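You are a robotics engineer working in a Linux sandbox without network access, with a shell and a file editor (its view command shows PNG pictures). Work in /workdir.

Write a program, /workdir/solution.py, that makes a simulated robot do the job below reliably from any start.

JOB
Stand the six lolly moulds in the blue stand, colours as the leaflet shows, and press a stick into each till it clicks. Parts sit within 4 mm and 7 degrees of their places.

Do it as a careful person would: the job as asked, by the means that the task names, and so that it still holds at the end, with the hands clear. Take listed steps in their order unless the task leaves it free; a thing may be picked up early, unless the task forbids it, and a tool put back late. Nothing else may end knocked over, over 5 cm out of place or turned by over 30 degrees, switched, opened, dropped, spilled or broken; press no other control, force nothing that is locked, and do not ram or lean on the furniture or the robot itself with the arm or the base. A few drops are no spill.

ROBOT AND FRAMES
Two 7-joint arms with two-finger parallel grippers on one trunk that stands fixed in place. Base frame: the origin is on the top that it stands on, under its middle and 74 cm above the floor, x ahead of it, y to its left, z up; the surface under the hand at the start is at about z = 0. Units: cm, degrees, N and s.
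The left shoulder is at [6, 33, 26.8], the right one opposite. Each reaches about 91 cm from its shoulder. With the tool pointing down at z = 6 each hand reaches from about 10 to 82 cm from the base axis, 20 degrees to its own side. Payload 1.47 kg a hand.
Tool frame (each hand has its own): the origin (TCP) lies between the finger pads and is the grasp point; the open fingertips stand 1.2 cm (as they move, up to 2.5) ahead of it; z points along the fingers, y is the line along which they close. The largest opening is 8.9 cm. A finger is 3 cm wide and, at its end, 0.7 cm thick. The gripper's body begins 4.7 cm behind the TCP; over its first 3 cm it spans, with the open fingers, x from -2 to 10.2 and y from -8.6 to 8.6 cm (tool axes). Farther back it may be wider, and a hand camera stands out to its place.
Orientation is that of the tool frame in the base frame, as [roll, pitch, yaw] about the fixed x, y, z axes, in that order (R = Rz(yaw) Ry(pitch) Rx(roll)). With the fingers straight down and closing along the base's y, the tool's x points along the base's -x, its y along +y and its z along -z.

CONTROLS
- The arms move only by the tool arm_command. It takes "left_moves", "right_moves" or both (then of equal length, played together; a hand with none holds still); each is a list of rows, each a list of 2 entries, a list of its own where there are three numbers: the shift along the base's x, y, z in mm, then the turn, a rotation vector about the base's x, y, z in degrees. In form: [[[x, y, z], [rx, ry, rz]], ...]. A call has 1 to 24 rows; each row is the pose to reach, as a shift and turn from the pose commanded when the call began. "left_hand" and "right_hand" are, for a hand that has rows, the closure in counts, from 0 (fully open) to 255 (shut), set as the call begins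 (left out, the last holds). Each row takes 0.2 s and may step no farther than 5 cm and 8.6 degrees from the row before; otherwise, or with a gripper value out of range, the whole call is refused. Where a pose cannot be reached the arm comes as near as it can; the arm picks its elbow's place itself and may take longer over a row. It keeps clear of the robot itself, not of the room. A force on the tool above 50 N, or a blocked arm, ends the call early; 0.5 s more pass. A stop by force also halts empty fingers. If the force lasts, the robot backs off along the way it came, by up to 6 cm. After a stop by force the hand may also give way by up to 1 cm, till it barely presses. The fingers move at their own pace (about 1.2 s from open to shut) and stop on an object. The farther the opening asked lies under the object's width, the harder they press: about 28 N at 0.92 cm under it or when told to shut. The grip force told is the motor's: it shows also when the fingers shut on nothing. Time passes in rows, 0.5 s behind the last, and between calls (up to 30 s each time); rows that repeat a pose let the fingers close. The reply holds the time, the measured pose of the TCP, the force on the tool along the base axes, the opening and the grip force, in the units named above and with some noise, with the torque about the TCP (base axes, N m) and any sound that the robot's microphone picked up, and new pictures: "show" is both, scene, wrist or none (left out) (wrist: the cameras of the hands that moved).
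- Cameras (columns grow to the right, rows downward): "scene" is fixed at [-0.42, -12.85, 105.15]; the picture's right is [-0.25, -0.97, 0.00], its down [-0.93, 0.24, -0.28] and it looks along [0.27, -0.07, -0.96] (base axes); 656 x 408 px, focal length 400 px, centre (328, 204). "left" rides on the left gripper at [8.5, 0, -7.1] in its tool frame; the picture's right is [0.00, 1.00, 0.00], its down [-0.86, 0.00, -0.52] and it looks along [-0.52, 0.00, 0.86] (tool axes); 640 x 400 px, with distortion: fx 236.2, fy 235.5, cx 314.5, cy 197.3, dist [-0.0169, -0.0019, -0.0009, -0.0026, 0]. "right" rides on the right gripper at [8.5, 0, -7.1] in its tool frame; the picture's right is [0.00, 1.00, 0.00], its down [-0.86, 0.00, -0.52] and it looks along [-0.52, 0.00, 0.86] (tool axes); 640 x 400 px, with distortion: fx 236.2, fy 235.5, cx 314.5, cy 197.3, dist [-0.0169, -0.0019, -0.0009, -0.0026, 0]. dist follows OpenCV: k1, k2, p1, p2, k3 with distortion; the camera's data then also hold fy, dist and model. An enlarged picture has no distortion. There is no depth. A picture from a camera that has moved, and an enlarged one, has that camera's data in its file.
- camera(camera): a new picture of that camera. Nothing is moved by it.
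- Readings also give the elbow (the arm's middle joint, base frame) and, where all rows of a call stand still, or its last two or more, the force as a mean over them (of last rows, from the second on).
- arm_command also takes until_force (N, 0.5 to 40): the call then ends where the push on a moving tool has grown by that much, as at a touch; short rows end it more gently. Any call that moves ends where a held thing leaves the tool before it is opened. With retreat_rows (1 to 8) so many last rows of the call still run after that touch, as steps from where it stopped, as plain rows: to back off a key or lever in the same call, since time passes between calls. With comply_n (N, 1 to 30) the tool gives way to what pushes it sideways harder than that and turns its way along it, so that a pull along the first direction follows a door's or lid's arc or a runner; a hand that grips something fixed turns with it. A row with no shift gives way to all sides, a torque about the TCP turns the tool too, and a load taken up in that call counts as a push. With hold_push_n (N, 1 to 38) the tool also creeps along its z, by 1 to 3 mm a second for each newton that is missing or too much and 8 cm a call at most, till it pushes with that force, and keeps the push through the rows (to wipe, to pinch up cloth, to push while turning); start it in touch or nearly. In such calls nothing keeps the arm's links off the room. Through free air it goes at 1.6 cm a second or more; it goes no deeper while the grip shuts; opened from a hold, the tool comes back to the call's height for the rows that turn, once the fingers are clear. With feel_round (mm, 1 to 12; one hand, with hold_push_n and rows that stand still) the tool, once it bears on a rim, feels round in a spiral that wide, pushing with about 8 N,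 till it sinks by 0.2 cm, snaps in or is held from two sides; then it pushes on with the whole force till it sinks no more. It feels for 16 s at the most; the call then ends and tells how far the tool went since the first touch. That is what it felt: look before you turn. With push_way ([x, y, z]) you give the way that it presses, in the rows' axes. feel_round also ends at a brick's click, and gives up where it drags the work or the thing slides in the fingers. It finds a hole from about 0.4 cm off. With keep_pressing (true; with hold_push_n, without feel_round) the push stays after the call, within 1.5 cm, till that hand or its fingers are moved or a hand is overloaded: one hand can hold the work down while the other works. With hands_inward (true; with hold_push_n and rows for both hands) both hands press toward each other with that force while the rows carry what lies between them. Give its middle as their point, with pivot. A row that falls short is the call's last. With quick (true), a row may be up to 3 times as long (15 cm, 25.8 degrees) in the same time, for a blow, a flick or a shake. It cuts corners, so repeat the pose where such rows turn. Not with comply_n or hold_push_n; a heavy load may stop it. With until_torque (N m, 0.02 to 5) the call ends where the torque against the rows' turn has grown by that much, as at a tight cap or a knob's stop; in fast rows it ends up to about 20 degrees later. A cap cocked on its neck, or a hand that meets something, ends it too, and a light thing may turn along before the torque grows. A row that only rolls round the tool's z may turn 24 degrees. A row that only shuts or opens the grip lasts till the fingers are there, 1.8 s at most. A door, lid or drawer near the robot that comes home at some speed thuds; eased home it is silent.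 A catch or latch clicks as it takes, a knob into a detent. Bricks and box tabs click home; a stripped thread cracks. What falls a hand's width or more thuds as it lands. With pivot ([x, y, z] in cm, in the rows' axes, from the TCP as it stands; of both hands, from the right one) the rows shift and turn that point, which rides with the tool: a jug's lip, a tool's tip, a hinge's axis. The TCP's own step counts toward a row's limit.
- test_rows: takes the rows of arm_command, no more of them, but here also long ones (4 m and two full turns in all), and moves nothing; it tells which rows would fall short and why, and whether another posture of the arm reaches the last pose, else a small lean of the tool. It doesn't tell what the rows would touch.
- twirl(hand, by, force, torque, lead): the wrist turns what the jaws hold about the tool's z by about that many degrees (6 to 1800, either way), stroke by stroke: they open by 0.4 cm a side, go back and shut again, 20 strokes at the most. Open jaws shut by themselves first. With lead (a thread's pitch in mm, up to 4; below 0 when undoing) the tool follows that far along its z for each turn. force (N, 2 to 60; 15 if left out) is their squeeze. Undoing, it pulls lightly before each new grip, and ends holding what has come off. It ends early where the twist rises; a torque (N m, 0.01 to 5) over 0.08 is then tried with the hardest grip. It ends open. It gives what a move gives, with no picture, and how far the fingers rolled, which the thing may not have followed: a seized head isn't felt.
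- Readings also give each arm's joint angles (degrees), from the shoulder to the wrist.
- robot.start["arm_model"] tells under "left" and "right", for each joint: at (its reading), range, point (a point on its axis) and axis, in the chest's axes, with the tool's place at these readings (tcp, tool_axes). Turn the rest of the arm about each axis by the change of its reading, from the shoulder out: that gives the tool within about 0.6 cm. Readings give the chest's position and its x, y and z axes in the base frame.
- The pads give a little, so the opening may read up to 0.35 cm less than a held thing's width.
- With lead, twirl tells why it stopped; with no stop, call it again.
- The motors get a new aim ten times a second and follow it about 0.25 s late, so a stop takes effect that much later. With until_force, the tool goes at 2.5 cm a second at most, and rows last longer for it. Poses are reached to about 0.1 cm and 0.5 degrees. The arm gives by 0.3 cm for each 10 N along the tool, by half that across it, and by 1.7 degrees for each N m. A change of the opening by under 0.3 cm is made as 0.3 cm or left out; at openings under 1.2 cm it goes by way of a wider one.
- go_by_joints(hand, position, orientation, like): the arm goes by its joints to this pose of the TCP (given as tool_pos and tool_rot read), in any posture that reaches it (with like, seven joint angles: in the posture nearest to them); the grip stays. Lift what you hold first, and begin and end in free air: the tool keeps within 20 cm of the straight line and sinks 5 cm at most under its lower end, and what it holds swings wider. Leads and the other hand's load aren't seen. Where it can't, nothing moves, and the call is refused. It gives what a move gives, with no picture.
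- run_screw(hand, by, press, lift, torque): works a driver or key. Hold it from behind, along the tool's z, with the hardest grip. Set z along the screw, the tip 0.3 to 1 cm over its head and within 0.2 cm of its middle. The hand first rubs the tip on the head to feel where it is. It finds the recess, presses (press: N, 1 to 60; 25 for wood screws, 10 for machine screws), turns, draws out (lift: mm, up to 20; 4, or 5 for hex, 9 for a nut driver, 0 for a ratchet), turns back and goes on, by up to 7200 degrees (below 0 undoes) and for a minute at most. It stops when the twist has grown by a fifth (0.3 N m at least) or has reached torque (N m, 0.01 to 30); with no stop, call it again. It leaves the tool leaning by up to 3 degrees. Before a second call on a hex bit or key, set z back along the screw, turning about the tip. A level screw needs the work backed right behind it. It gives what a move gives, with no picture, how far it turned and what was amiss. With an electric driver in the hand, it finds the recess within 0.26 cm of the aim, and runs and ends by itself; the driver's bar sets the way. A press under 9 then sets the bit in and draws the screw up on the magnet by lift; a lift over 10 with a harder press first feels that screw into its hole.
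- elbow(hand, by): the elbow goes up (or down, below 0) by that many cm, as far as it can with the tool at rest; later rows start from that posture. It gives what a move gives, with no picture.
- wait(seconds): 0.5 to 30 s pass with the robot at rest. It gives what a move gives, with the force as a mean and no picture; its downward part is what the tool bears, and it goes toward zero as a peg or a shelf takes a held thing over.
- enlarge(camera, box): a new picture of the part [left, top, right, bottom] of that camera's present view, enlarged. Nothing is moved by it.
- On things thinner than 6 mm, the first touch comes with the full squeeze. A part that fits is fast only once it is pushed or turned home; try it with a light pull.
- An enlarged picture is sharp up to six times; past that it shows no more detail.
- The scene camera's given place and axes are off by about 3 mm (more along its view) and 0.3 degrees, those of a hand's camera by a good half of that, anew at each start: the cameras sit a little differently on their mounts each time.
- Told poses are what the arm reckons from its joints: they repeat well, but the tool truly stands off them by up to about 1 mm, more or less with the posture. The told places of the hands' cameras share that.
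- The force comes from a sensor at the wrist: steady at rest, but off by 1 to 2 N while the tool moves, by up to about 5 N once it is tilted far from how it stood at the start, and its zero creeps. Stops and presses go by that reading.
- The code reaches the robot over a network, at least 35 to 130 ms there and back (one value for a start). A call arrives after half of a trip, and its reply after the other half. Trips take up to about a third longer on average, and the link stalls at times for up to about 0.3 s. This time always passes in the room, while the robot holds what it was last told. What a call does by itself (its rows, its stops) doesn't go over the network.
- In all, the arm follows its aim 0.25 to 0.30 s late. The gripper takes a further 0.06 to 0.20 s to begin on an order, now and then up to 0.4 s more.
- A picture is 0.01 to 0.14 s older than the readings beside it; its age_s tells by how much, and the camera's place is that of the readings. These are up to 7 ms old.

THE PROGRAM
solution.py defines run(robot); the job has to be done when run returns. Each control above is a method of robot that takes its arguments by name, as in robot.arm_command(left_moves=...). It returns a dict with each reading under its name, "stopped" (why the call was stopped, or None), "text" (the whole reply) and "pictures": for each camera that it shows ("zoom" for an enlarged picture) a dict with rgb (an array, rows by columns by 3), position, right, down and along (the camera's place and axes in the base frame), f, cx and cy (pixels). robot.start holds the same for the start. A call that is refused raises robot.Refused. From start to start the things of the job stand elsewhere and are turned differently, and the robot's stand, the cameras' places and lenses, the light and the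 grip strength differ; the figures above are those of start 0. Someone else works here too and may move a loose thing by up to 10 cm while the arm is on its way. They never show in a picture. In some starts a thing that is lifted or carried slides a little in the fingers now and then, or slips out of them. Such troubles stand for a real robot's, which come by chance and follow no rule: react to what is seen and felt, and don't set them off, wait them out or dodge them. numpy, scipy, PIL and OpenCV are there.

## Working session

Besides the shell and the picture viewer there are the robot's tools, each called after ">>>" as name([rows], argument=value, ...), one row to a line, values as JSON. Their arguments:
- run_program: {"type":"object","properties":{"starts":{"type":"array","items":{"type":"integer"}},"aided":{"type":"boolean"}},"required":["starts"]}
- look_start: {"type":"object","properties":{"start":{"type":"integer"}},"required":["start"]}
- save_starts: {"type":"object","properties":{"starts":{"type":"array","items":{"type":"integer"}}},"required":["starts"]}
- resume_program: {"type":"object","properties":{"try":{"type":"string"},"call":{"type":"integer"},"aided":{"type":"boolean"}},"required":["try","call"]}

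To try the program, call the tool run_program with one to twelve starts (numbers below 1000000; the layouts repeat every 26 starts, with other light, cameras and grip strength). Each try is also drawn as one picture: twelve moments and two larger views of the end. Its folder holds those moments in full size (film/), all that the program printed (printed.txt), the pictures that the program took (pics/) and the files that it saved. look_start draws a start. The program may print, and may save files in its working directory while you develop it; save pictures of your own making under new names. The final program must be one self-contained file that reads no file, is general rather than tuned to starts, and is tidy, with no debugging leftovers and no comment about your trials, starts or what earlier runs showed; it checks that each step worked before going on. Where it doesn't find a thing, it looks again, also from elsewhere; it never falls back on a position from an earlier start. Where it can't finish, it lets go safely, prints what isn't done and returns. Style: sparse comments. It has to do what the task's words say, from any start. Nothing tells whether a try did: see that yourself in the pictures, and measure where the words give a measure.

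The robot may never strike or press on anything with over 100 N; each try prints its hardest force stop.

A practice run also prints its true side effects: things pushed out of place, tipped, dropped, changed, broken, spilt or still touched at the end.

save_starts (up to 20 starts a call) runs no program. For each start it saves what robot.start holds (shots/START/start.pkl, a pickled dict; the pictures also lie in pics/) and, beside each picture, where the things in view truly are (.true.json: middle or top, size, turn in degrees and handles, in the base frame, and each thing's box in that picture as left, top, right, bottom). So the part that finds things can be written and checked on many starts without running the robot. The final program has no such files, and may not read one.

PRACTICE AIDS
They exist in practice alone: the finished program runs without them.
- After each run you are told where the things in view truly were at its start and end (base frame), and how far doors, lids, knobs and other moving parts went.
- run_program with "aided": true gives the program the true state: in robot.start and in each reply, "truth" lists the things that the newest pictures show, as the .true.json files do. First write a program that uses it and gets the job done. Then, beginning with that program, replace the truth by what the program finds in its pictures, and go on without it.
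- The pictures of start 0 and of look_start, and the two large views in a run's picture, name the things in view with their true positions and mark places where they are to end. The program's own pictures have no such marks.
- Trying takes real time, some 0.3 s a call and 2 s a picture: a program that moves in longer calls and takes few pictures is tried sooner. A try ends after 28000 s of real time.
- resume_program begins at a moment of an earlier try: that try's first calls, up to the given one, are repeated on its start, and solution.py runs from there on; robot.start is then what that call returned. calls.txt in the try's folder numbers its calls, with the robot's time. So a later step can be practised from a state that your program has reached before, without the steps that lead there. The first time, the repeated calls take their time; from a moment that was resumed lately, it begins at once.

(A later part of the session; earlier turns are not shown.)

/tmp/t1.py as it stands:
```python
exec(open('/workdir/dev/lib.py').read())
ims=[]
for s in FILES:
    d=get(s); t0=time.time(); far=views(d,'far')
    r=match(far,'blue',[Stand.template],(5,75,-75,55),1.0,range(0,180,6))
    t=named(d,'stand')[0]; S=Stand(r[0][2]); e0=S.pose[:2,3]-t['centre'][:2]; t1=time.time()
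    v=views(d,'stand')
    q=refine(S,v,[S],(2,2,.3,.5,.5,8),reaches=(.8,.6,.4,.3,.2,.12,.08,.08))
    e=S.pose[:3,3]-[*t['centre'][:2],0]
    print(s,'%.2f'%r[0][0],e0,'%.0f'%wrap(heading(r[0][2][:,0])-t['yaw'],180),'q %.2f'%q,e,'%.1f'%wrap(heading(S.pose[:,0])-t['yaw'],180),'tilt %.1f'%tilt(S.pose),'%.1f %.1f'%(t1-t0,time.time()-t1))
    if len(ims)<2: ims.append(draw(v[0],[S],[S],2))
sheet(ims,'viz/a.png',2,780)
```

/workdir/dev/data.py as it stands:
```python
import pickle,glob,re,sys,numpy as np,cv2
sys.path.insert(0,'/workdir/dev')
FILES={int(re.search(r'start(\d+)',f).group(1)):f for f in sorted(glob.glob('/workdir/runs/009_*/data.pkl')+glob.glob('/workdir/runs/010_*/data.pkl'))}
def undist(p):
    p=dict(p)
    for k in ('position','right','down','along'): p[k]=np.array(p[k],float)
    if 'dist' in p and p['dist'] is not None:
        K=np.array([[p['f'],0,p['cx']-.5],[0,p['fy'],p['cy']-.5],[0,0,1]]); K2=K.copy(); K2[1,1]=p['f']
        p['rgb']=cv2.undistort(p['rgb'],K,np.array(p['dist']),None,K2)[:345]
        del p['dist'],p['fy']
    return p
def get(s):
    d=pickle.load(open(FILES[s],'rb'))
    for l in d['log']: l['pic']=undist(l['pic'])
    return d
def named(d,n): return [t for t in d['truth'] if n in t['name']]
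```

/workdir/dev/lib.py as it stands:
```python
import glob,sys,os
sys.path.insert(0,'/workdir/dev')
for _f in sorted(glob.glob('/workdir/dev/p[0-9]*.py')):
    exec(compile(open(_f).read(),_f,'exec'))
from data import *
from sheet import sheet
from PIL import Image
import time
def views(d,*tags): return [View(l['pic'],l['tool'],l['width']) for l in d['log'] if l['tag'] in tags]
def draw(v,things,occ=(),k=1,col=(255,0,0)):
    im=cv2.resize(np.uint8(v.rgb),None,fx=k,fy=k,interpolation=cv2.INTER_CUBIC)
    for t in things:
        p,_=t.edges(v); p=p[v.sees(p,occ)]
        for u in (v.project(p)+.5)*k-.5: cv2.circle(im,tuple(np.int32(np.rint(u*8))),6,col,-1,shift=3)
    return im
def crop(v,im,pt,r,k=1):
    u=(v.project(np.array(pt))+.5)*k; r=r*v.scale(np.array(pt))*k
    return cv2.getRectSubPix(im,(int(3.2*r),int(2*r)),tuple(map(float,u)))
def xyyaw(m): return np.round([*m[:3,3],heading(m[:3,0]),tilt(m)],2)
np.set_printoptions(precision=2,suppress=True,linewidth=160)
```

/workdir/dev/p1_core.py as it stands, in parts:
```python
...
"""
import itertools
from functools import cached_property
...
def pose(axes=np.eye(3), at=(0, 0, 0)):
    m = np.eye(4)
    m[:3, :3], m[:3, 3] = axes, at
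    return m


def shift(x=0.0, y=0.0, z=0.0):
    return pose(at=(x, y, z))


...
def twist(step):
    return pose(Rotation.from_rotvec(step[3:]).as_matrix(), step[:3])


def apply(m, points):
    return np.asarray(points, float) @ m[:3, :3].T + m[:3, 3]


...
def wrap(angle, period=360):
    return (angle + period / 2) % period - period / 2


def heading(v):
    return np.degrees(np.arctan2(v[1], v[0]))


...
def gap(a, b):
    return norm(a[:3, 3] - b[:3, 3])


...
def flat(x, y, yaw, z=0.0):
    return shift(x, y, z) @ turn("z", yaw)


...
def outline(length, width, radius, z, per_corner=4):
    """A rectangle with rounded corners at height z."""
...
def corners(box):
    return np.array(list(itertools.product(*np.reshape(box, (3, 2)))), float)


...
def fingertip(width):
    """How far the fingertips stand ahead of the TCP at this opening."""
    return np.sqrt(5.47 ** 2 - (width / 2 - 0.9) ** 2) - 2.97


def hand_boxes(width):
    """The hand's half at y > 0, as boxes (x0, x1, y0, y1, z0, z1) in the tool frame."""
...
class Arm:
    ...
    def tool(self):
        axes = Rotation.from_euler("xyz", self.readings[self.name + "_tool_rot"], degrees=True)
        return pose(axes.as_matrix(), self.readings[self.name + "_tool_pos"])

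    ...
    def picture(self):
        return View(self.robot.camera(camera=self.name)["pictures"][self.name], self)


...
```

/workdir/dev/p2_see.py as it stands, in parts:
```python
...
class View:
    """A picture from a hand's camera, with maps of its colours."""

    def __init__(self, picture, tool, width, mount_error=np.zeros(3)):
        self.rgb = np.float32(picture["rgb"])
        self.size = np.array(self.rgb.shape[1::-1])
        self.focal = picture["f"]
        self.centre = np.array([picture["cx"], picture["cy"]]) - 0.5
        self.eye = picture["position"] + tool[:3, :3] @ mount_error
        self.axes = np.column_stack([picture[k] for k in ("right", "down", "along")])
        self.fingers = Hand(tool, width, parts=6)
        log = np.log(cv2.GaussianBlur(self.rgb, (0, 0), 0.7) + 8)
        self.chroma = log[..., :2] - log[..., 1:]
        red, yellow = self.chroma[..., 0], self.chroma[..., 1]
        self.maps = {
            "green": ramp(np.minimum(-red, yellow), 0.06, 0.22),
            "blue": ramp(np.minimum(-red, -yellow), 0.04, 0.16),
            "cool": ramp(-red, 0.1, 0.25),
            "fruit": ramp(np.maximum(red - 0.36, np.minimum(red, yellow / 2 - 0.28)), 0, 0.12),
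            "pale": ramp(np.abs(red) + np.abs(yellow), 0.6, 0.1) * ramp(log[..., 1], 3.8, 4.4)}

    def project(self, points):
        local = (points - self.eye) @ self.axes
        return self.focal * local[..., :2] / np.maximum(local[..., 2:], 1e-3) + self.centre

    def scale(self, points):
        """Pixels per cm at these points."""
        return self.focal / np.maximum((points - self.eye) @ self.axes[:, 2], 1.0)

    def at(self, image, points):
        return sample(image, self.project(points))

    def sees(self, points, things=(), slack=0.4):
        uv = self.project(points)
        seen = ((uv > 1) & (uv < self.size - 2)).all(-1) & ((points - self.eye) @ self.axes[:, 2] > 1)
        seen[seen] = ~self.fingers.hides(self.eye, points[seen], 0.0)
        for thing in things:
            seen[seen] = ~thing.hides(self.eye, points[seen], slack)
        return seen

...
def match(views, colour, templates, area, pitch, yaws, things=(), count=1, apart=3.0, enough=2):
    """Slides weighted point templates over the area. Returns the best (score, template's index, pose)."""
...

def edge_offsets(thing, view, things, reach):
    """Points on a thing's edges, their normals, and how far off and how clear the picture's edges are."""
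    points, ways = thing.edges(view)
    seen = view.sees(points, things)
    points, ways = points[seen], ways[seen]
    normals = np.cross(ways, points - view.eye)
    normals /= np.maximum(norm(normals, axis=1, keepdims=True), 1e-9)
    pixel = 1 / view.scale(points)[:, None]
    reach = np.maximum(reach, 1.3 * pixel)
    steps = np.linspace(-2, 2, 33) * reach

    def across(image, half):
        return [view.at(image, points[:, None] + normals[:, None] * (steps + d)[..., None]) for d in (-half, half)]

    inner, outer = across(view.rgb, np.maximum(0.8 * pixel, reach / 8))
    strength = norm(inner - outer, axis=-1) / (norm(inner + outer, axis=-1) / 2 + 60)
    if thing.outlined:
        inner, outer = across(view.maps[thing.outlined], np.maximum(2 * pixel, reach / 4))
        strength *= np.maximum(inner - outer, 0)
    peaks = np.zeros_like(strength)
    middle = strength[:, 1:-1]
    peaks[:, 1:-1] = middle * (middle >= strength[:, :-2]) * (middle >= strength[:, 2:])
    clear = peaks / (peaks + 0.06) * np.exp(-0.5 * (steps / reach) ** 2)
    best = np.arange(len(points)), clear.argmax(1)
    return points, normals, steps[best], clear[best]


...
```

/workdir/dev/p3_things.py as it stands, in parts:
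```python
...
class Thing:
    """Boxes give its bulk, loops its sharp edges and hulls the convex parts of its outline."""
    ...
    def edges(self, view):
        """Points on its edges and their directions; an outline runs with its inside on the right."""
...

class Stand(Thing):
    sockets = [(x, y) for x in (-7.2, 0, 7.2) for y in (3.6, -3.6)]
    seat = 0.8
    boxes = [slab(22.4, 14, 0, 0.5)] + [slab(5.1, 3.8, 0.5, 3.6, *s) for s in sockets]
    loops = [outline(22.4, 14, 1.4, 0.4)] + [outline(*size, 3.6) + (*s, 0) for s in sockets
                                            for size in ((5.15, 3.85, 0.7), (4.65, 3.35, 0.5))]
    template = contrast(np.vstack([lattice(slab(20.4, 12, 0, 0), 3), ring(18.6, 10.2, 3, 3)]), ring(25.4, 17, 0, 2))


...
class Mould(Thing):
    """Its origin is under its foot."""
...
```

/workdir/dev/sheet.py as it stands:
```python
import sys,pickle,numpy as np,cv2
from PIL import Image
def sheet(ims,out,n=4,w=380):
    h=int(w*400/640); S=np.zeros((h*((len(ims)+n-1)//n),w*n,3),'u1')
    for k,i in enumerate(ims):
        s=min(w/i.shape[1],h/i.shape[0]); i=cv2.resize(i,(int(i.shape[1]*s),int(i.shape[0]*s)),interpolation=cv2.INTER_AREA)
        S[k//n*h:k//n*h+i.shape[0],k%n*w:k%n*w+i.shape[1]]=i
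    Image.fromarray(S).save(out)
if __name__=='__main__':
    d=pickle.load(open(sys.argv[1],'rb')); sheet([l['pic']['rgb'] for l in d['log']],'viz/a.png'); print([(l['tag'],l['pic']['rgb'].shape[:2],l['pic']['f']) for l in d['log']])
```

View /workdir/viz/a.png

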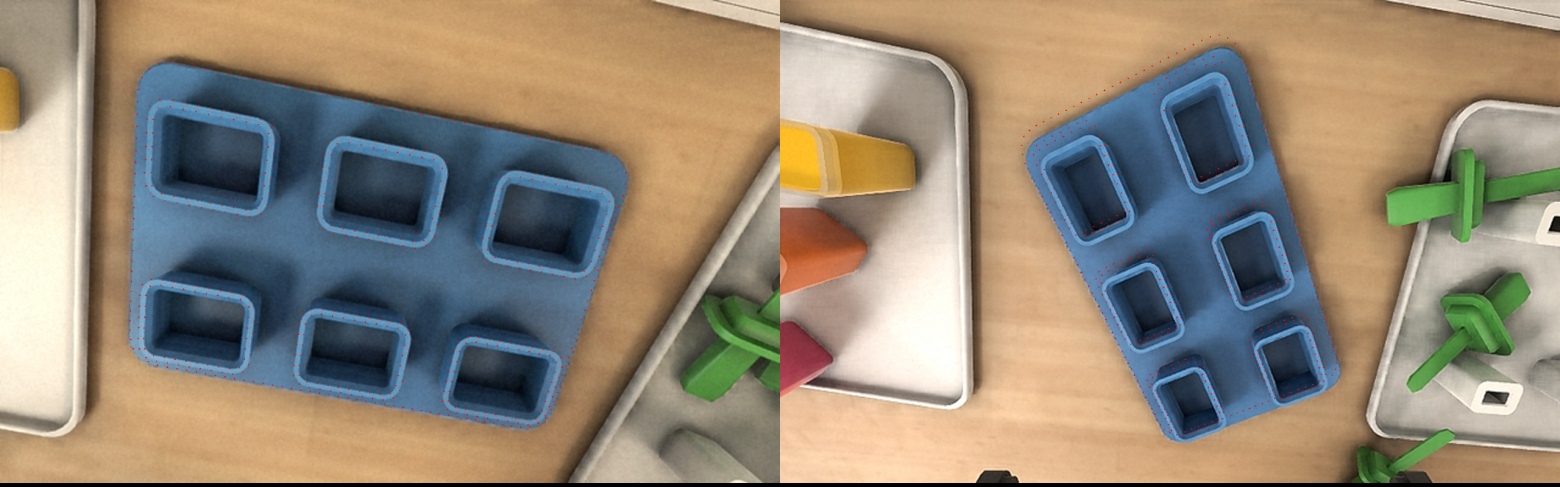

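```bash
cd /workdir && python - <<'EOF'
s=open('dev/p2_see.py').read()
i=s.index('def edge_offsets')
s=s[:i]+'''def edge_profiles(thing, view, things, steps):
    """Points on a thing's edges, their normals, and how clear an edge the picture shows along these."""
    points, ways = thing.edges(view)
    seen = view.sees(points, things)
    points, ways = points[seen], ways[seen]
    normals = np.cross(ways, points - view.eye)
    normals /= np.maximum(norm(normals, axis=1, keepdims=True), 1e-9)
    pixel = np.maximum(1 / view.scale(points)[:, None], steps[1] - steps[0])

    def across(image, half):
        return [view.at(image, points[:, None] + normals[:, None] * (steps + d)[..., None]) for d in (-half, half)]

    inner, outer = across(view.rgb, 0.8 * pixel)
    strength = norm(inner - outer, axis=-1) / (norm(inner + outer, axis=-1) / 2 + 60)
    if thing.outlined:
        inner, outer = across(view.maps[thing.outlined], 2 * pixel)
        strength *= np.maximum(inner - outer, 0)
    middle = strength[:, 1:-1]
    peaks = np.pad(middle * (middle >= strength[:, :-2]) * (middle >= strength[:, 2:]), ((0, 0), (1, 1)))
    return points, normals, peaks / (peaks + 0.1)


def refine(thing, views, things, spread, reaches=(0.5, 0.3, 0.2, 0.15), axes=np.eye(3)):
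    """Pulls a thing's edges onto those in the pictures. Returns how well they then agree, from 0 to 1.

    The spread tells how far the pose may be off along and about the axes.
    """
    both = np.kron(np.eye(2), axes)
    prior = both @ np.diag(np.r_[spread[:3], np.radians(spread[3:])] ** -2.0) @ both.T
    dice = np.random.default_rng(0).normal(size=(500, 6)) * np.linspace(0, 1.3, 500)[:, None] ** 0.5
    moved, agreement = np.zeros(6), 0.0
    for reach in reaches:
        steps = np.linspace(-2, 2, 41) * reach
        points, normals, clear = map(np.concatenate, zip(*(edge_profiles(thing, v, things, steps) for v in views)))
        if len(points) < 12:
            return 0.0
        centre, each = thing.pose[:3, 3], np.arange(len(points))
        rows = np.hstack([normals, np.cross(points - centre, normals)])
        tries = dice @ inv(np.linalg.cholesky(rows.T @ rows * 4 / len(points) / reach ** 2 + prior))
        blurred = ndimage.gaussian_filter1d(clear, 2.0, axis=1, mode="constant") * 5
        cells = np.clip(np.rint(tries @ rows.T * 10 / reach).astype(int) + 20, 0, 40)
        step = tries[np.argmax(blurred[each, cells].sum(1) - ((tries + moved) @ prior * (tries + moved)).sum(1))]
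        for gate in reach * np.array([0.6, 0.5, 0.4, 0.4]):
            near = clear * np.exp(-0.5 * ((steps - (rows @ step)[:, None]) / gate) ** 2)
            offsets, weights = steps[near.argmax(1)], near.max(1) / 0.15 ** 2
            step = np.linalg.solve(rows.T * weights @ rows + prior, rows.T * weights @ offsets - prior @ moved)
        thing.pose = pose(at=centre) @ twist(step) @ pose(at=-centre) @ thing.pose
        moved += step
        agreement = near.max(1).mean()
    return agreement
'''
open('dev/p2_see.py','w').write(s)
EOF
sed -i 's/reaches=(.8,.6,.4,.3,.2,.12,.08,.08)/reaches=(.8,.5,.3,.2,.15)/' /tmp/t1.py; python /tmp/t1.py
cat > /tmp/t2.py <<'EOF'
exec(open('/workdir/dev/lib.py').read())
ims=[]
for s in (0,5):
    d=get(s)
    for l in d['log'][1:2]:
        v=View(l['pic'],l['tool'],l['width']); print(l['width'])
        im=cv2.resize(np.uint8(255*(v.rgb/255)**.5),None,fx=4,fy=4,interpolation=cv2.INTER_CUBIC)
        w=l['width']/2; t=fingertip(l['width'])
        for b in hand_boxes(l['width'])[:2]:
            P=corners(b)*[1,-1,1]
            for p,u in zip(P,(v.project(apply(l['tool'],P))+.5)*4): cv2.circle(im,tuple(np.int32(u)),3,(255,0,0),-1)
        ims.append(im[380:1330,0:900])
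Image.fromarray(np.hstack(ims)).resize((1500,792)).save('viz/a.png')
EOF
python /tmp/t2.py
```

```text
0 0.95 [0.2 0. ] 0 q 0.58 [-0.01 -0.17 -0.03] 0.1 tilt 0.1 0.2 0.1
1 0.91 [0.7 0.3] 2 q 0.60 [-0.17 -0.18  0.01] 0.2 tilt 0.2 0.2 0.0
10 0.97 [0.6 0.2] -2 q 0.59 [-0.08  0.11 -0.11] -0.1 tilt 0.2 0.2 0.0
11 0.90 [-0.3 -0.4] 0 q 0.55 [-0.04  0.22  0.2 ] -0.2 tilt 0.3 0.2 0.0
28 0.95 [0.4 0.5] 0 q 0.59 [-0.01  0.15  0.32] -0.1 tilt 0.2 0.2 0.0
3 0.91 [-0.4  0.5] 1 q 0.55 [ 0.02  0.1  -0.1 ] -0.0 tilt 0.1 0.2 0.0
4 0.95 [-0.1 -0.5] -5 q 0.59 [-0.13 -0.01  0.18] -0.1 tilt 0.2 0.2 0.0
5 0.98 [ 0.2 -0.3] 0 q 0.54 [-0.12 -0.05  0.23] 0.5 tilt 0.1 0.2 0.0
6 0.98 [0.1 0.1] 1 q 0.60 [-0.08  0.07  0.51] -0.1 tilt 0.2 0.2 0.0
7 0.96 [-0.1 -0.5] -5 q 0.59 [ 0.15 -0.16  0.25] -0.3 tilt 0.1 0.2 0.0
8 0.94 [0.1 0.1] 4 q 0.59 [-0.05 -0.15  0.38] -0.4 tilt 0.2 0.2 0.0
9 0.95 [-0.4 -0.5] 4 q 0.56 [-0.13 -0.16  0.2 ] -0.0 tilt 0.3 0.2 0.0
12 0.94 [0.1 0.3] 1 q 0.56 [-0.05 -0.04  0.13] 0.2 tilt 0.2 0.2 0.0
14 0.93 [-0.1 -0.1] -5 q 0.55 [-0.09 -0.07  0.33] -0.5 tilt 0.2 0.2 0.0
16 0.95 [ 0.1 -0.4] -3 q 0.55 [-0.04  0.06  0.22] 0.1 tilt 0.2 0.2 0.0
17 0.91 [ 0. -1.] 2 q 0.48 [ 0.19 -0.26  0.02] -0.0 tilt 0.3 0.2 0.0
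18 0.97 [0.6 0.5] 2 q 0.54 [-0.02  0.06 -0.02] -0.2 tilt 0.1 0.2 0.0
19 0.97 [ 0.1 -0.4] 0 q 0.54 [ 0.06 -0.03  0.1 ] 0.4 tilt 0.2 0.2 0.0
21 0.92 [-0.4  0.4] -1 q 0.60 [-0.27 -0.1   0.18] -0.4 tilt 0.2 0.2 0.0
22 1.00 [0.2 0. ] 0 q 0.59 [-0.08  0.02  0.19] -0.0 tilt 0.3 0.2 0.0
23 0.91 [-0.5 -0.4] -1 q 0.56 [-0.19 -0.07 -0.19] -0.1 tilt 0.1 0.2 0.0
25 0.98 [ 0.3 -0.4] -3 q 0.56 [0.02 0.   0.2 ] 0.1 tilt 0.1 0.2 0.0
39 0.93 [0.1 0.5] -3 q 0.56 [-0.15  0.09  0.3 ] 0.2 tilt 0.2 0.2 0.0
8.88
8.88
```

View /workdir/viz/a.png

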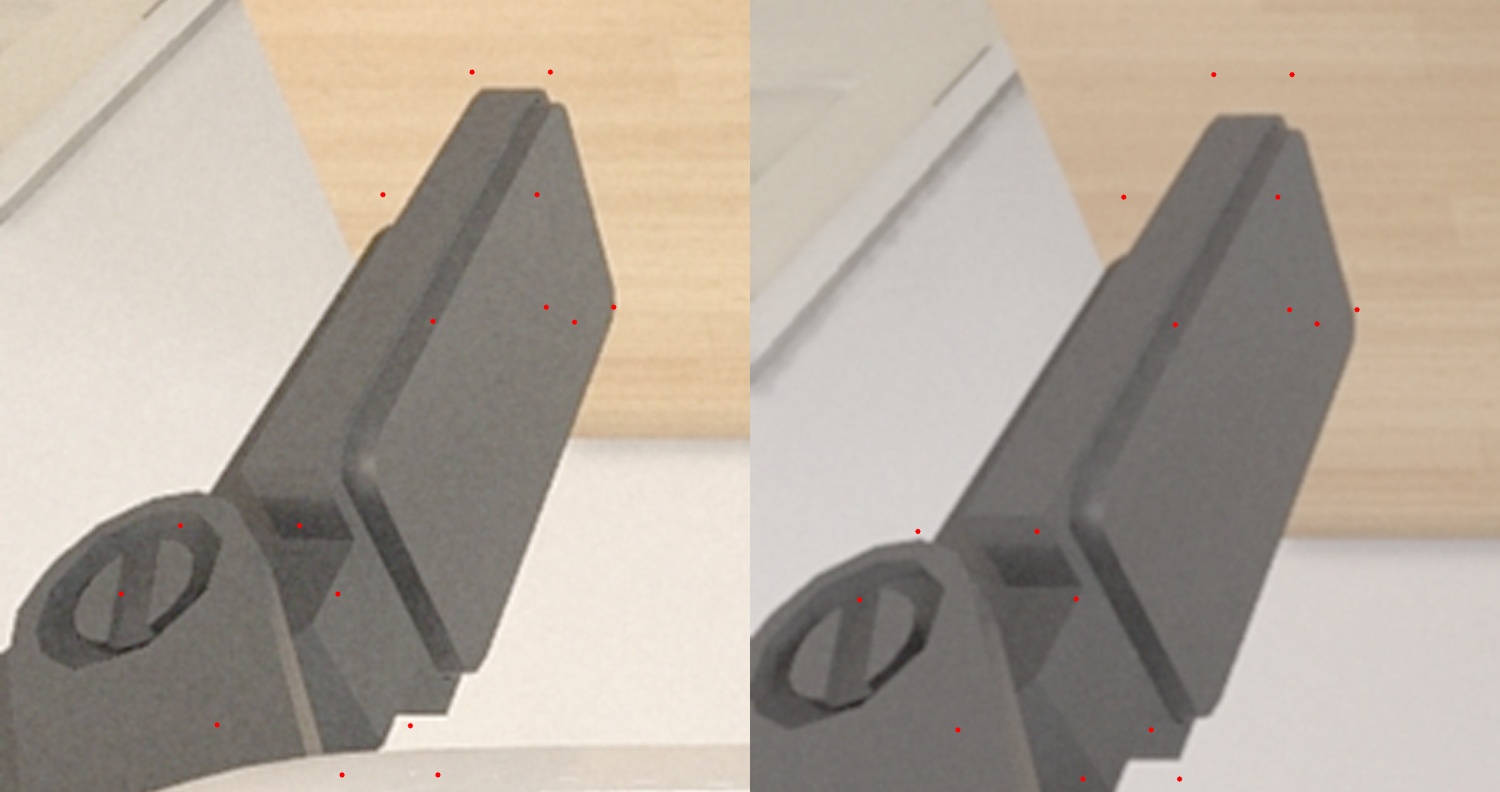

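```bash
cd /workdir && sed -i 's/            "cool": ramp(-red, 0.1, 0.25),/            "cool": ramp(-red, 0.1, 0.25),\n            "dark": ramp(log[..., 0], 4.7, 4.0),/' dev/p2_see.py && cat > /tmp/t3.py <<'EOF'
exec(open('/workdir/dev/lib.py').read())
from scipy.optimize import least_squares
D={s:get(s) for s in FILES}
V=[]
for s,d in D.items():
    for l in d['log'][:2]:
        v=View(l['pic'],l['tool'],l['width']); v.fingers=Thing(np.eye(4)); V.append((s,l,v))
def model(p,w):
    hx,y0,y1,t,hx2,y2,t2,c=p
    H=[np.vstack([corners((-hx,hx,w+y0+c,w+y1,-3,t)),corners((-hx+c,hx-c,w+y0,w+y1,-3,t-c))]),corners((-hx2,hx2,w+.5,w+y2,-3,t2))]
    return H+[h*(1,-1,1) for h in H]
class F(Thing):
    outlined='dark'
p=np.array([1.55,0,.7,1.15,.8,1.3,.3,.1])
for it in range(5):
    E=[];obs=[];Q=[]
    for s,l,v in V:
        f=F(l['tool'].copy()); f.hulls=model(p,l['width']/2)
        Q.append(refine(f,[v],[],(.4,.4,.4,.01,.01,.01),(.3,.2,.1,.06)))
        E.append((inv(l['tool'])@f.pose)[:3,3])
        st=np.linspace(-.12,.12,41); P,N,C=edge_profiles(f,v,[],st); k=C.max(1)>.5
        obs.append(v.project(P[k]+N[k]*st[C.argmax(1)][k,None]))
    E=np.array(E); print(p,E.mean(0),E.std(0),np.mean(Q),np.min(Q))
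    def res(x):
        out=[]
        for (s,l,v),e,o in zip(V,E-E.mean(0),obs):
            dd=[]
            for h in model(x,l['width']/2):
                uv=v.project(apply(l['tool'],h+e)); uv=uv[cv2.convexHull(np.float32(uv),returnPoints=False)[:,0]]
                sd=np.roll(uv,-1,0)-uv; of=o[:,None]-uv
                dd.append(((sd[:,0]*of[...,1]-sd[:,1]*of[...,0])/norm(sd,axis=1)).min(1))
            out.append(np.max(dd,0))
        return np.r_[np.concatenate(out),(x-p)*50]
    r=least_squares(res,p,loss='soft_l1',f_scale=.3,diff_step=None); p=r.x; print('  rms px',np.median(np.abs(r.fun)))
np.set_printoptions(precision=3); print(p)
for (s,l,v),e in zip(V,E):
    if l['hand']=='right':
        d=D[s]; t=named(d,'stand')[0]; S=Stand(flat(*t['centre'][:2],t['yaw'])); l2=[x for x in d['log'] if x['tag']=='stand'][0]
        out=[]
        for m in (0*e,-e):
            refine(S,[View(l2['pic'],l2['tool'],l2['width'],m)],[S],(2,2,1,.1,.1,8)); out.append(S.pose[:3,3]-[*t['centre'][:2],0])
        print(s,e,*out)
EOF
python /tmp/t3.py
```

```text
[1.55 0.   0.7  1.15 0.8  1.3  0.3  0.1 ] [ 0.06 -0.06  0.01] [0.14 0.12 0.16] 0.4276567370665819 0.32592031231040214
  rms px 1.6530193916705611
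[1.49 0.02 0.8  1.13 0.81 1.36 0.18 0.09] [-0.03 -0.06  0.05] [0.14 0.12 0.16] 0.44660248404466435 0.3331488667647603
  rms px 1.4139769083854088
[1.47 0.06 0.83 1.11 0.8  1.37 0.18 0.  ] [-0.05 -0.06  0.05] [0.14 0.12 0.17] 0.4618414134525087 0.3293354104553583
  rms px 1.308409909755626
[1.48 0.06 0.83 1.11 0.79 1.37 0.18 0.  ] [-0.05 -0.06  0.06] [0.14 0.12 0.16] 0.4746268169516314 0.3442466821499197
  rms px 1.4911591818264858
[1.48 0.06 0.83 1.1  0.8  1.39 0.18 0.  ] [-0.04 -0.06  0.05] [0.14 0.12 0.16] 0.48449328114779 0.34524928418065454
  rms px 1.5154805956971447
[ 1.487  0.055  0.826  1.096  0.71   1.488 -0.042 -0.   ]
0 [-0.118  0.079  0.139] [-0.006 -0.172 -0.036] [ 0.079 -0.077  0.123]
1 [-0.368  0.161  0.119] [-0.176 -0.183  0.013] [0.158 0.01  0.173]
10 [-0.224 -0.102  0.248] [-0.079  0.11  -0.115] [0.124 0.035 0.16 ]
11 [-0.141 -0.236 -0.03 ] [-0.054  0.222  0.183] [ 0.108 -0.001  0.171]
28 [-0.126 -0.228 -0.111] [-0.014  0.14   0.319] [ 0.195 -0.027  0.221]
3 [-0.043 -0.12   0.21 ] [ 0.018  0.097 -0.103] [ 0.056 -0.02   0.11 ]
4 [-0.098 -0.055 -0.083] [-0.124 -0.004  0.187] [-0.003 -0.016  0.122]
5 [-0.161  0.12  -0.115] [-0.118 -0.054  0.234] [0.037 0.089 0.139]
6 [-0.005 -0.045 -0.378] [-0.066  0.066  0.517] [-0.01   0.025  0.148]
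7 [-0.038  0.171 -0.113] [ 0.151 -0.162  0.26 ] [0.17  0.014 0.159]
8 [-0.074  0.072 -0.223] [-0.041 -0.148  0.39 ] [ 0.048 -0.062  0.183]
9 [-0.224  0.06  -0.059] [-0.122 -0.146  0.178] [ 0.1   -0.063  0.152]
12 [-0.072  0.069 -0.031] [-0.056 -0.042  0.138] [0.008 0.038 0.117]
14 [-0.152  0.075 -0.27 ] [-0.083 -0.068  0.342] [0.081 0.045 0.095]
16 [-0.113 -0.064 -0.134] [-0.038  0.071  0.224] [0.1   0.033 0.107]
17 [0.075 0.186 0.05 ] [ 0.187 -0.248  0.031] [ 0.099 -0.064  0.07 ]
18 [-0.201 -0.078  0.232] [-0.018  0.058 -0.033] [0.162 0.006 0.219]
19 [ 0.032 -0.05   0.007] [ 0.068 -0.02   0.1  ] [ 0.041 -0.073  0.104]
21 [-0.302 -0.042 -0.05 ] [-0.259 -0.094  0.185] [ 0.039 -0.015  0.173]
22 [ 0.    -0.005 -0.081] [-0.072  0.016  0.193] [-0.063  0.013  0.114]
23 [-0.241 -0.041  0.258] [-0.191 -0.072 -0.199] [ 0.02  -0.074  0.091]
25 [-0.027 -0.055 -0.117] [0.029 0.005 0.217] [ 0.076 -0.044  0.105]
39 [-0.036 -0.128 -0.154] [-0.149  0.091  0.303] [-0.014  0.055  0.154]
```

```bash
cd /workdir && cat >> /tmp/t3.py <<'EOF'
ims=[]
for (s,l,v),e in list(zip(V,E))[:4]:
    f=F(l['tool']@shift(*e)); f.hulls=model(p,l['width']/2)
    im=draw(v,[f],[],3); ims.append(np.hstack([im[300:1000,200:700],im[300:1000,1200:1700]]))
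sheet(ims,'viz/a.png',2,780)
EOF
python /tmp/t3.py >/dev/null
```

```text
(no output)
```

View /workdir/viz/a.png

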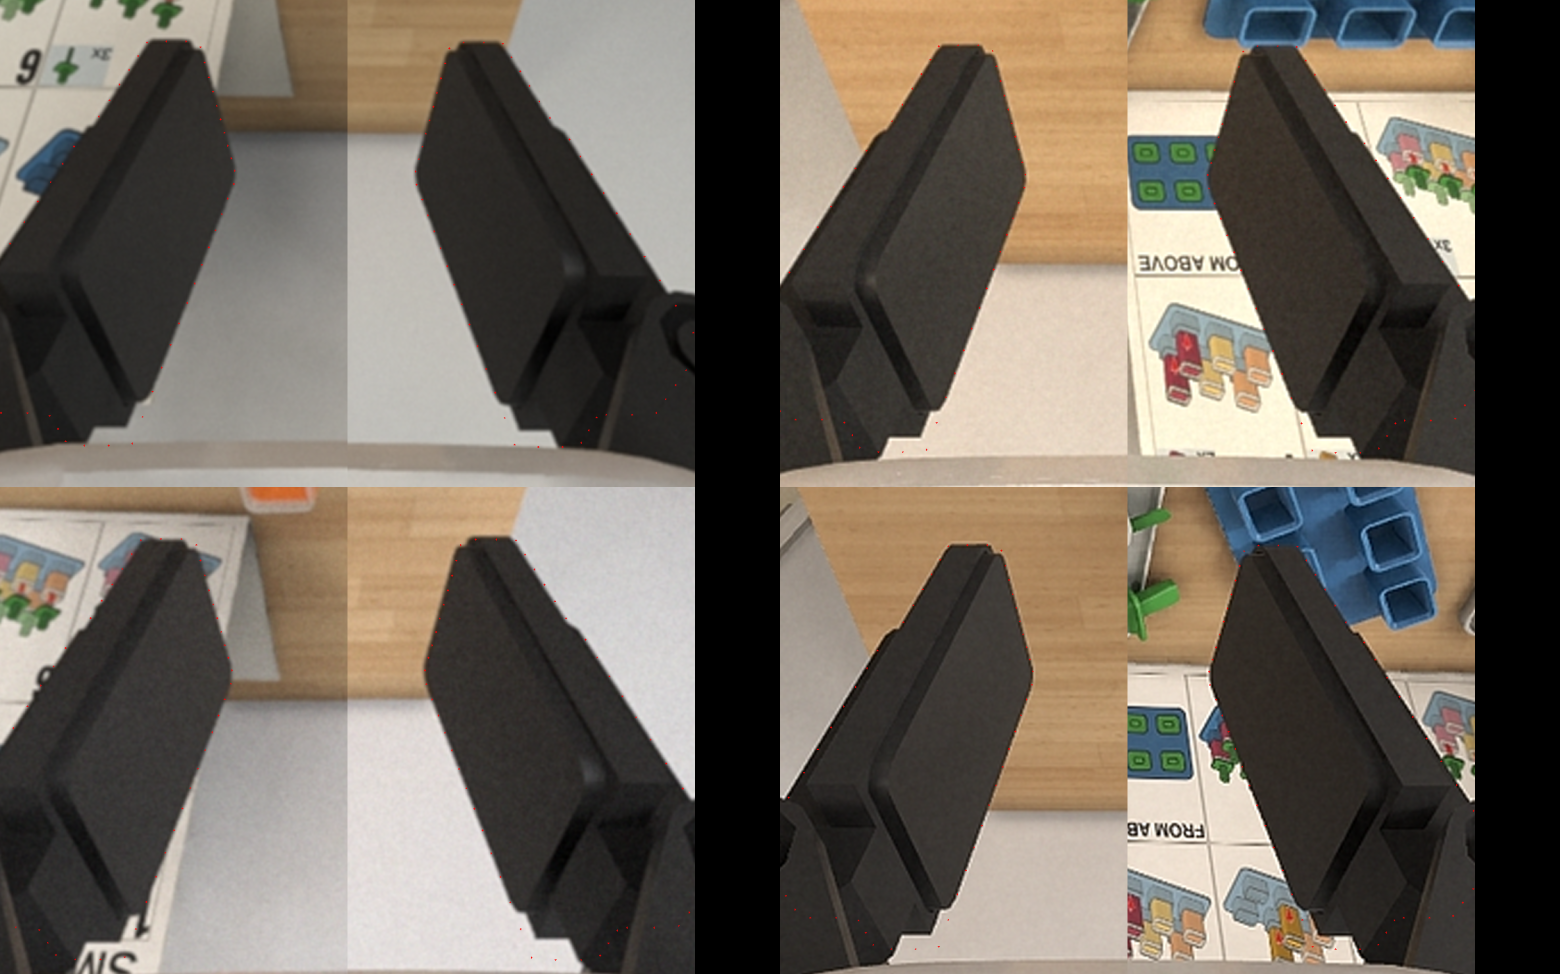

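```bash
cd /workdir && python - <<'EOF'
s=open('dev/p2_see.py').read()
s=s.replace('''    def __init__(self, picture, tool, width, mount_error=np.zeros(3)):
''','''    def __init__(self, picture, tool, width):
        self.tool = tool
''').replace('''picture["position"] + tool[:3, :3] @ mount_error''','''np.array(picture["position"], float)''')
s=s.replace('''    def project(self, points):''','''    def moved(self, m):
        view = copy.copy(self)
        view.eye, view.axes = apply(m, self.eye), m[:3, :3] @ self.axes
        return view

    def corrected(self, mount_error):
        return self.moved(pose(at=self.tool[:3, :3] @ mount_error))

    def project(self, points):''')
s+='''

def mount_error(views):
    """How far a hand's camera sits from its told place, by how its open fingers appear."""
    fingers = OpenFingers(np.eye(4))
    views = [view.moved(inv(view.tool)) for view in views]
    for view in views:
        view.fingers = Thing(np.eye(4))
    agreement = refine(fingers, views, [], (0.3, 0.3, 0.3, 0.01, 0.01, 0.01), (0.3, 0.2, 0.1, 0.07))
    return -fingers.pose[:3, 3] if agreement > 0.25 else np.zeros(3)
'''
open('dev/p2_see.py','w').write(s)
s=open('dev/p1_core.py').read()
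s=s.replace('import itertools','import copy\nimport itertools')
open('dev/p1_core.py','w').write(s)
s=open('dev/p3_things.py').read()
s=s.replace('''class Stand(Thing):''','''class OpenFingers(Thing):
    hulls = [corners(box) * (1, side, 1) for side in (1, -1)
             for box in ((-1.5, 1.5, 4.45, 5.2, -2.7, 1.12), (-0.8, 0.8, 5.0, 5.77, -2.7, 0.25))]
    outlined = "dark"


class Stand(Thing):''')
open('dev/p3_things.py','w').write(s)
s=open('dev/lib.py').read()
s=s.replace('''def views(d,*tags): return [View(l['pic'],l['tool'],l['width']) for l in d['log'] if l['tag'] in tags]''','''def views(d,*tags):
    if 'mount' not in d: d['mount']={h:mount_error([View(l['pic'],l['tool'],l['width']) for l in d['log'] if l['tag']=='far' and l['hand']==h]) for h in ('left','right')}
    return [View(l['pic'],l['tool'],l['width']).corrected(d['mount'][l['hand']]) for l in d['log'] if l['tag'] in tags]''')
open('dev/lib.py','w').write(s)
EOF
cat > /tmp/t4.py <<'EOF'
exec(open('/workdir/dev/lib.py').read())
ims=[];E=[];ES=[]
def distinct(found,apart,n):
    out=[]
    for f in found:
        if all(gap(f[2],o[2])>apart for o in out): out.append(f)
        if len(out)==n: break
    return out
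for s in FILES:
    d=get(s); far=views(d,'far'); t0=time.time()
    mz=[mount_error([View(l['pic'],l['tool'],l['width'])])-d['mount'][l['hand']] for l in d['log'][:2]]
    T=named(d,'lolly mould'); C=np.array([t['centre'] for t in T])
    r=distinct(match(far,'fruit',[Mould.template],(5,70,-70,55),.6,range(0,180,45),count=8),3,7)
    e=[norm(C[:,:2]-f[2][:2,3],axis=1).min() for f in r]
    t1=time.time(); v=views(d,'moulds')
    r2=distinct(match(v,'fruit',[Mould.template],(C[:,0].min()-5,C[:,0].max()+5,C[:,1].min()-5,C[:,1].max()+5),.3,range(0,180,10),count=8),2.8,7)
    M=[Mould(shift(z=.25)@f[2]) for f in r2[:6]]; out=[]
    for m in M:
        q=refine(m,v,M,(.5,.5,.3,.3,.3,15),(.4,.3,.2,.12))
        t=T[norm(C[:,:2]-m.pose[:2,3],axis=1).argmin()]
        out.append([*(m.pose[:3,3]-t['centre']+[0,0,4]),wrap(heading(m.pose[:,0])-t['yaw'],180),q])
    out=np.array(out); E.append(out)
    t=named(d,'stand')[0]; S=Stand(flat(*t['centre'][:2],t['yaw'])); refine(S,views(d,'stand','far'),[S],(2,2,1,.1,.1,8)); ES.append(S.pose[:3,3]-[*t['centre'][:2],0])
    print(s,'dm%.2f'%np.abs(mz).max(),'far %.2f %.2f e%.1f'%(r[5][0],r[6][0],max(e[:6])),'near %.2f %.2f'%(r2[5][0],r2[6][0]),np.abs(out).max(0)[:4],'q%.2f'%out[:,4].min(),'%.1f %.1f'%(t1-t0,time.time()-t1))
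    if s in(0,28): ims+=[draw(x,M,M,2,(0,0,255)) for x in v[:2]]
E=np.vstack(E); print(E.mean(0),E.std(0),np.mean(ES,0),np.std(ES,0))
sheet(ims,'viz/a.png',2,780)
EOF
python /tmp/t4.py
```

```text
0 dm0.04 far 0.55 0.27 e1.1 near 0.49 0.12 [ 0.58  0.21  0.15 22.42] q0.23 0.6 0.7
1 dm0.04 far 0.57 0.12 e0.9 near 0.60 0.12 [0.21 0.15 0.38 0.64] q0.36 0.6 0.6
10 dm0.03 far 0.47 0.12 e0.6 near 0.32 0.17 [ 1.22  1.55  0.12 84.79] q0.20 0.6 0.7
11 dm0.05 far 0.41 0.14 e0.9 near 0.35 0.18 [ 0.81  0.7   0.18 89.97] q0.22 0.6 0.6
28 dm0.03 far 0.32 0.12 e1.3 near 0.45 0.18 [0.13 0.1  0.62 1.28] q0.38 0.6 0.7
3 dm0.03 far 0.55 0.16 e1.0 near 0.64 0.15 [0.08 0.25 0.17 0.68] q0.34 0.6 0.6
4 dm0.08 far 0.44 0.09 e0.6 near 0.65 0.15 [0.19 0.07 0.65 1.37] q0.35 0.6 0.7
5 dm0.07 far 0.41 0.22 e1.1 near 0.35 0.13 [0.2  0.11 0.41 0.44] q0.30 0.6 0.7
6 dm0.08 far 0.45 0.14 e1.0 near 0.45 0.24 [ 0.93  0.09  0.9  60.51] q0.21 0.6 0.7
7 dm0.06 far 0.57 0.10 e0.9 near 0.74 0.16 [ 0.65  0.64  0.57 74.07] q0.23 0.6 0.6
8 dm0.08 far 0.33 0.11 e0.9 near 0.41 0.13 [0.22 0.35 0.31 0.78] q0.35 0.6 0.6
9 dm0.09 far 0.50 0.09 e0.7 near 0.69 0.16 [0.09 0.08 0.09 0.84] q0.34 0.6 0.7
12 dm0.05 far 0.48 0.10 e1.0 near 0.43 0.25 [ 0.71  0.06  0.9  32.42] q0.17 0.6 0.7
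14 dm0.05 far 0.53 0.26 e0.7 near 0.64 0.13 [0.18 0.12 0.32 1.06] q0.30 0.6 0.6
16 dm0.05 far 0.51 0.09 e0.8 near 0.48 0.17 [0.11 0.25 0.4  0.6 ] q0.31 0.6 0.6
17 dm0.05 far 0.46 0.10 e0.7 near 0.67 0.14 [0.15 0.07 0.19 0.27] q0.31 0.6 0.6
18 dm0.06 far 0.20 0.15 e1.5 near 0.37 0.15 [ 0.16  1.    0.97 89.14] q0.21 0.6 0.6
19 dm0.03 far 0.56 0.07 e0.8 near 0.64 0.09 [0.08 0.13 0.09 0.93] q0.38 0.6 0.7
21 dm0.06 far 0.56 0.27 e1.2 near 0.68 0.31 [ 0.92  0.91  0.1  89.99] q0.22 0.6 0.7
22 dm0.05 far 0.33 0.09 e0.9 near 0.35 0.18 [0.14 0.16 0.32 0.84] q0.48 0.6 0.7
23 dm0.05 far 0.42 0.08 e0.9 near 0.40 0.19 [0.2  0.17 0.87 1.45] q0.27 0.6 0.6
25 dm0.06 far 0.46 0.09 e0.8 near 0.65 0.21 [0.06 0.2  0.15 7.67] q0.28 0.6 0.6
39 dm0.05 far 0.49 0.48 e2.6 near 0.49 0.24 [ 0.2   0.34  0.19 19.58] q0.29 0.6 0.6
[ 0.07 -0.04 -0.06 -0.51  0.38] [ 0.22  0.22  0.23 19.63  0.08] [ 0.02 -0.03  0.04] [0.07 0.05 0.12]
```

View /workdir/viz/a.png

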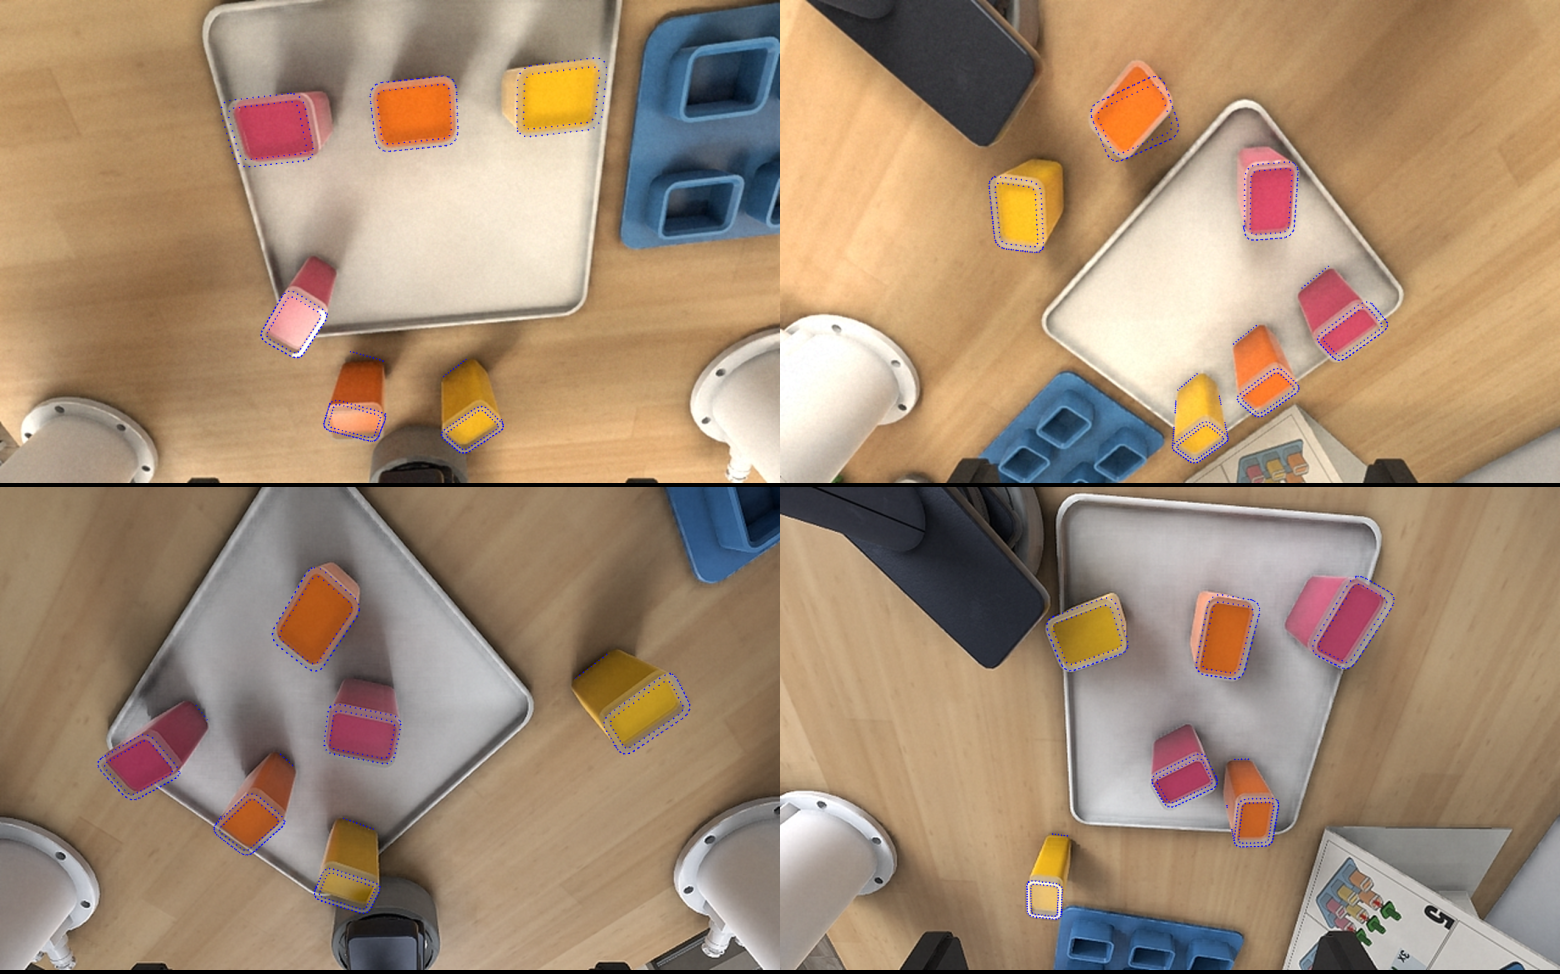

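```bash
cd /workdir && cat > /tmp/t5.py <<'EOF'
exec(open('/workdir/dev/lib.py').read())
ims=[]
for s in (28,4,9):
    d=get(s); T=named(d,'lolly mould')
    for v in views(d,'moulds')[:2]:
      for t in T[:4]:
        m=flat(*t['centre'][:2],t['yaw'],t['centre'][2]-4)
        im=cv2.resize(np.uint8(v.rgb),None,fx=4,fy=4,interpolation=cv2.INTER_CUBIC)
        for lp,col in ((outline(4.4,3.1,.6,8),(0,0,255)),(outline(3.7,2.4,.35,8),(0,150,0)),(outline(3.8,2.5,.5,0),(0,0,0))):
            for u in (v.project(apply(m,lp))+.5)*4: cv2.circle(im,tuple(np.int32(u)),2,col,-1)
        u=(v.project(apply(m,[0,0,5.5]))+.5)*4
        ims.append(cv2.getRectSubPix(im,(400,320),tuple(map(float,u))))
Image.fromarray(np.vstack([np.hstack(ims[i:i+4]) for i in (0,4,8,20)])).save('viz/a.png')
EOF
python /tmp/t5.py
```

```text
(no output)
```

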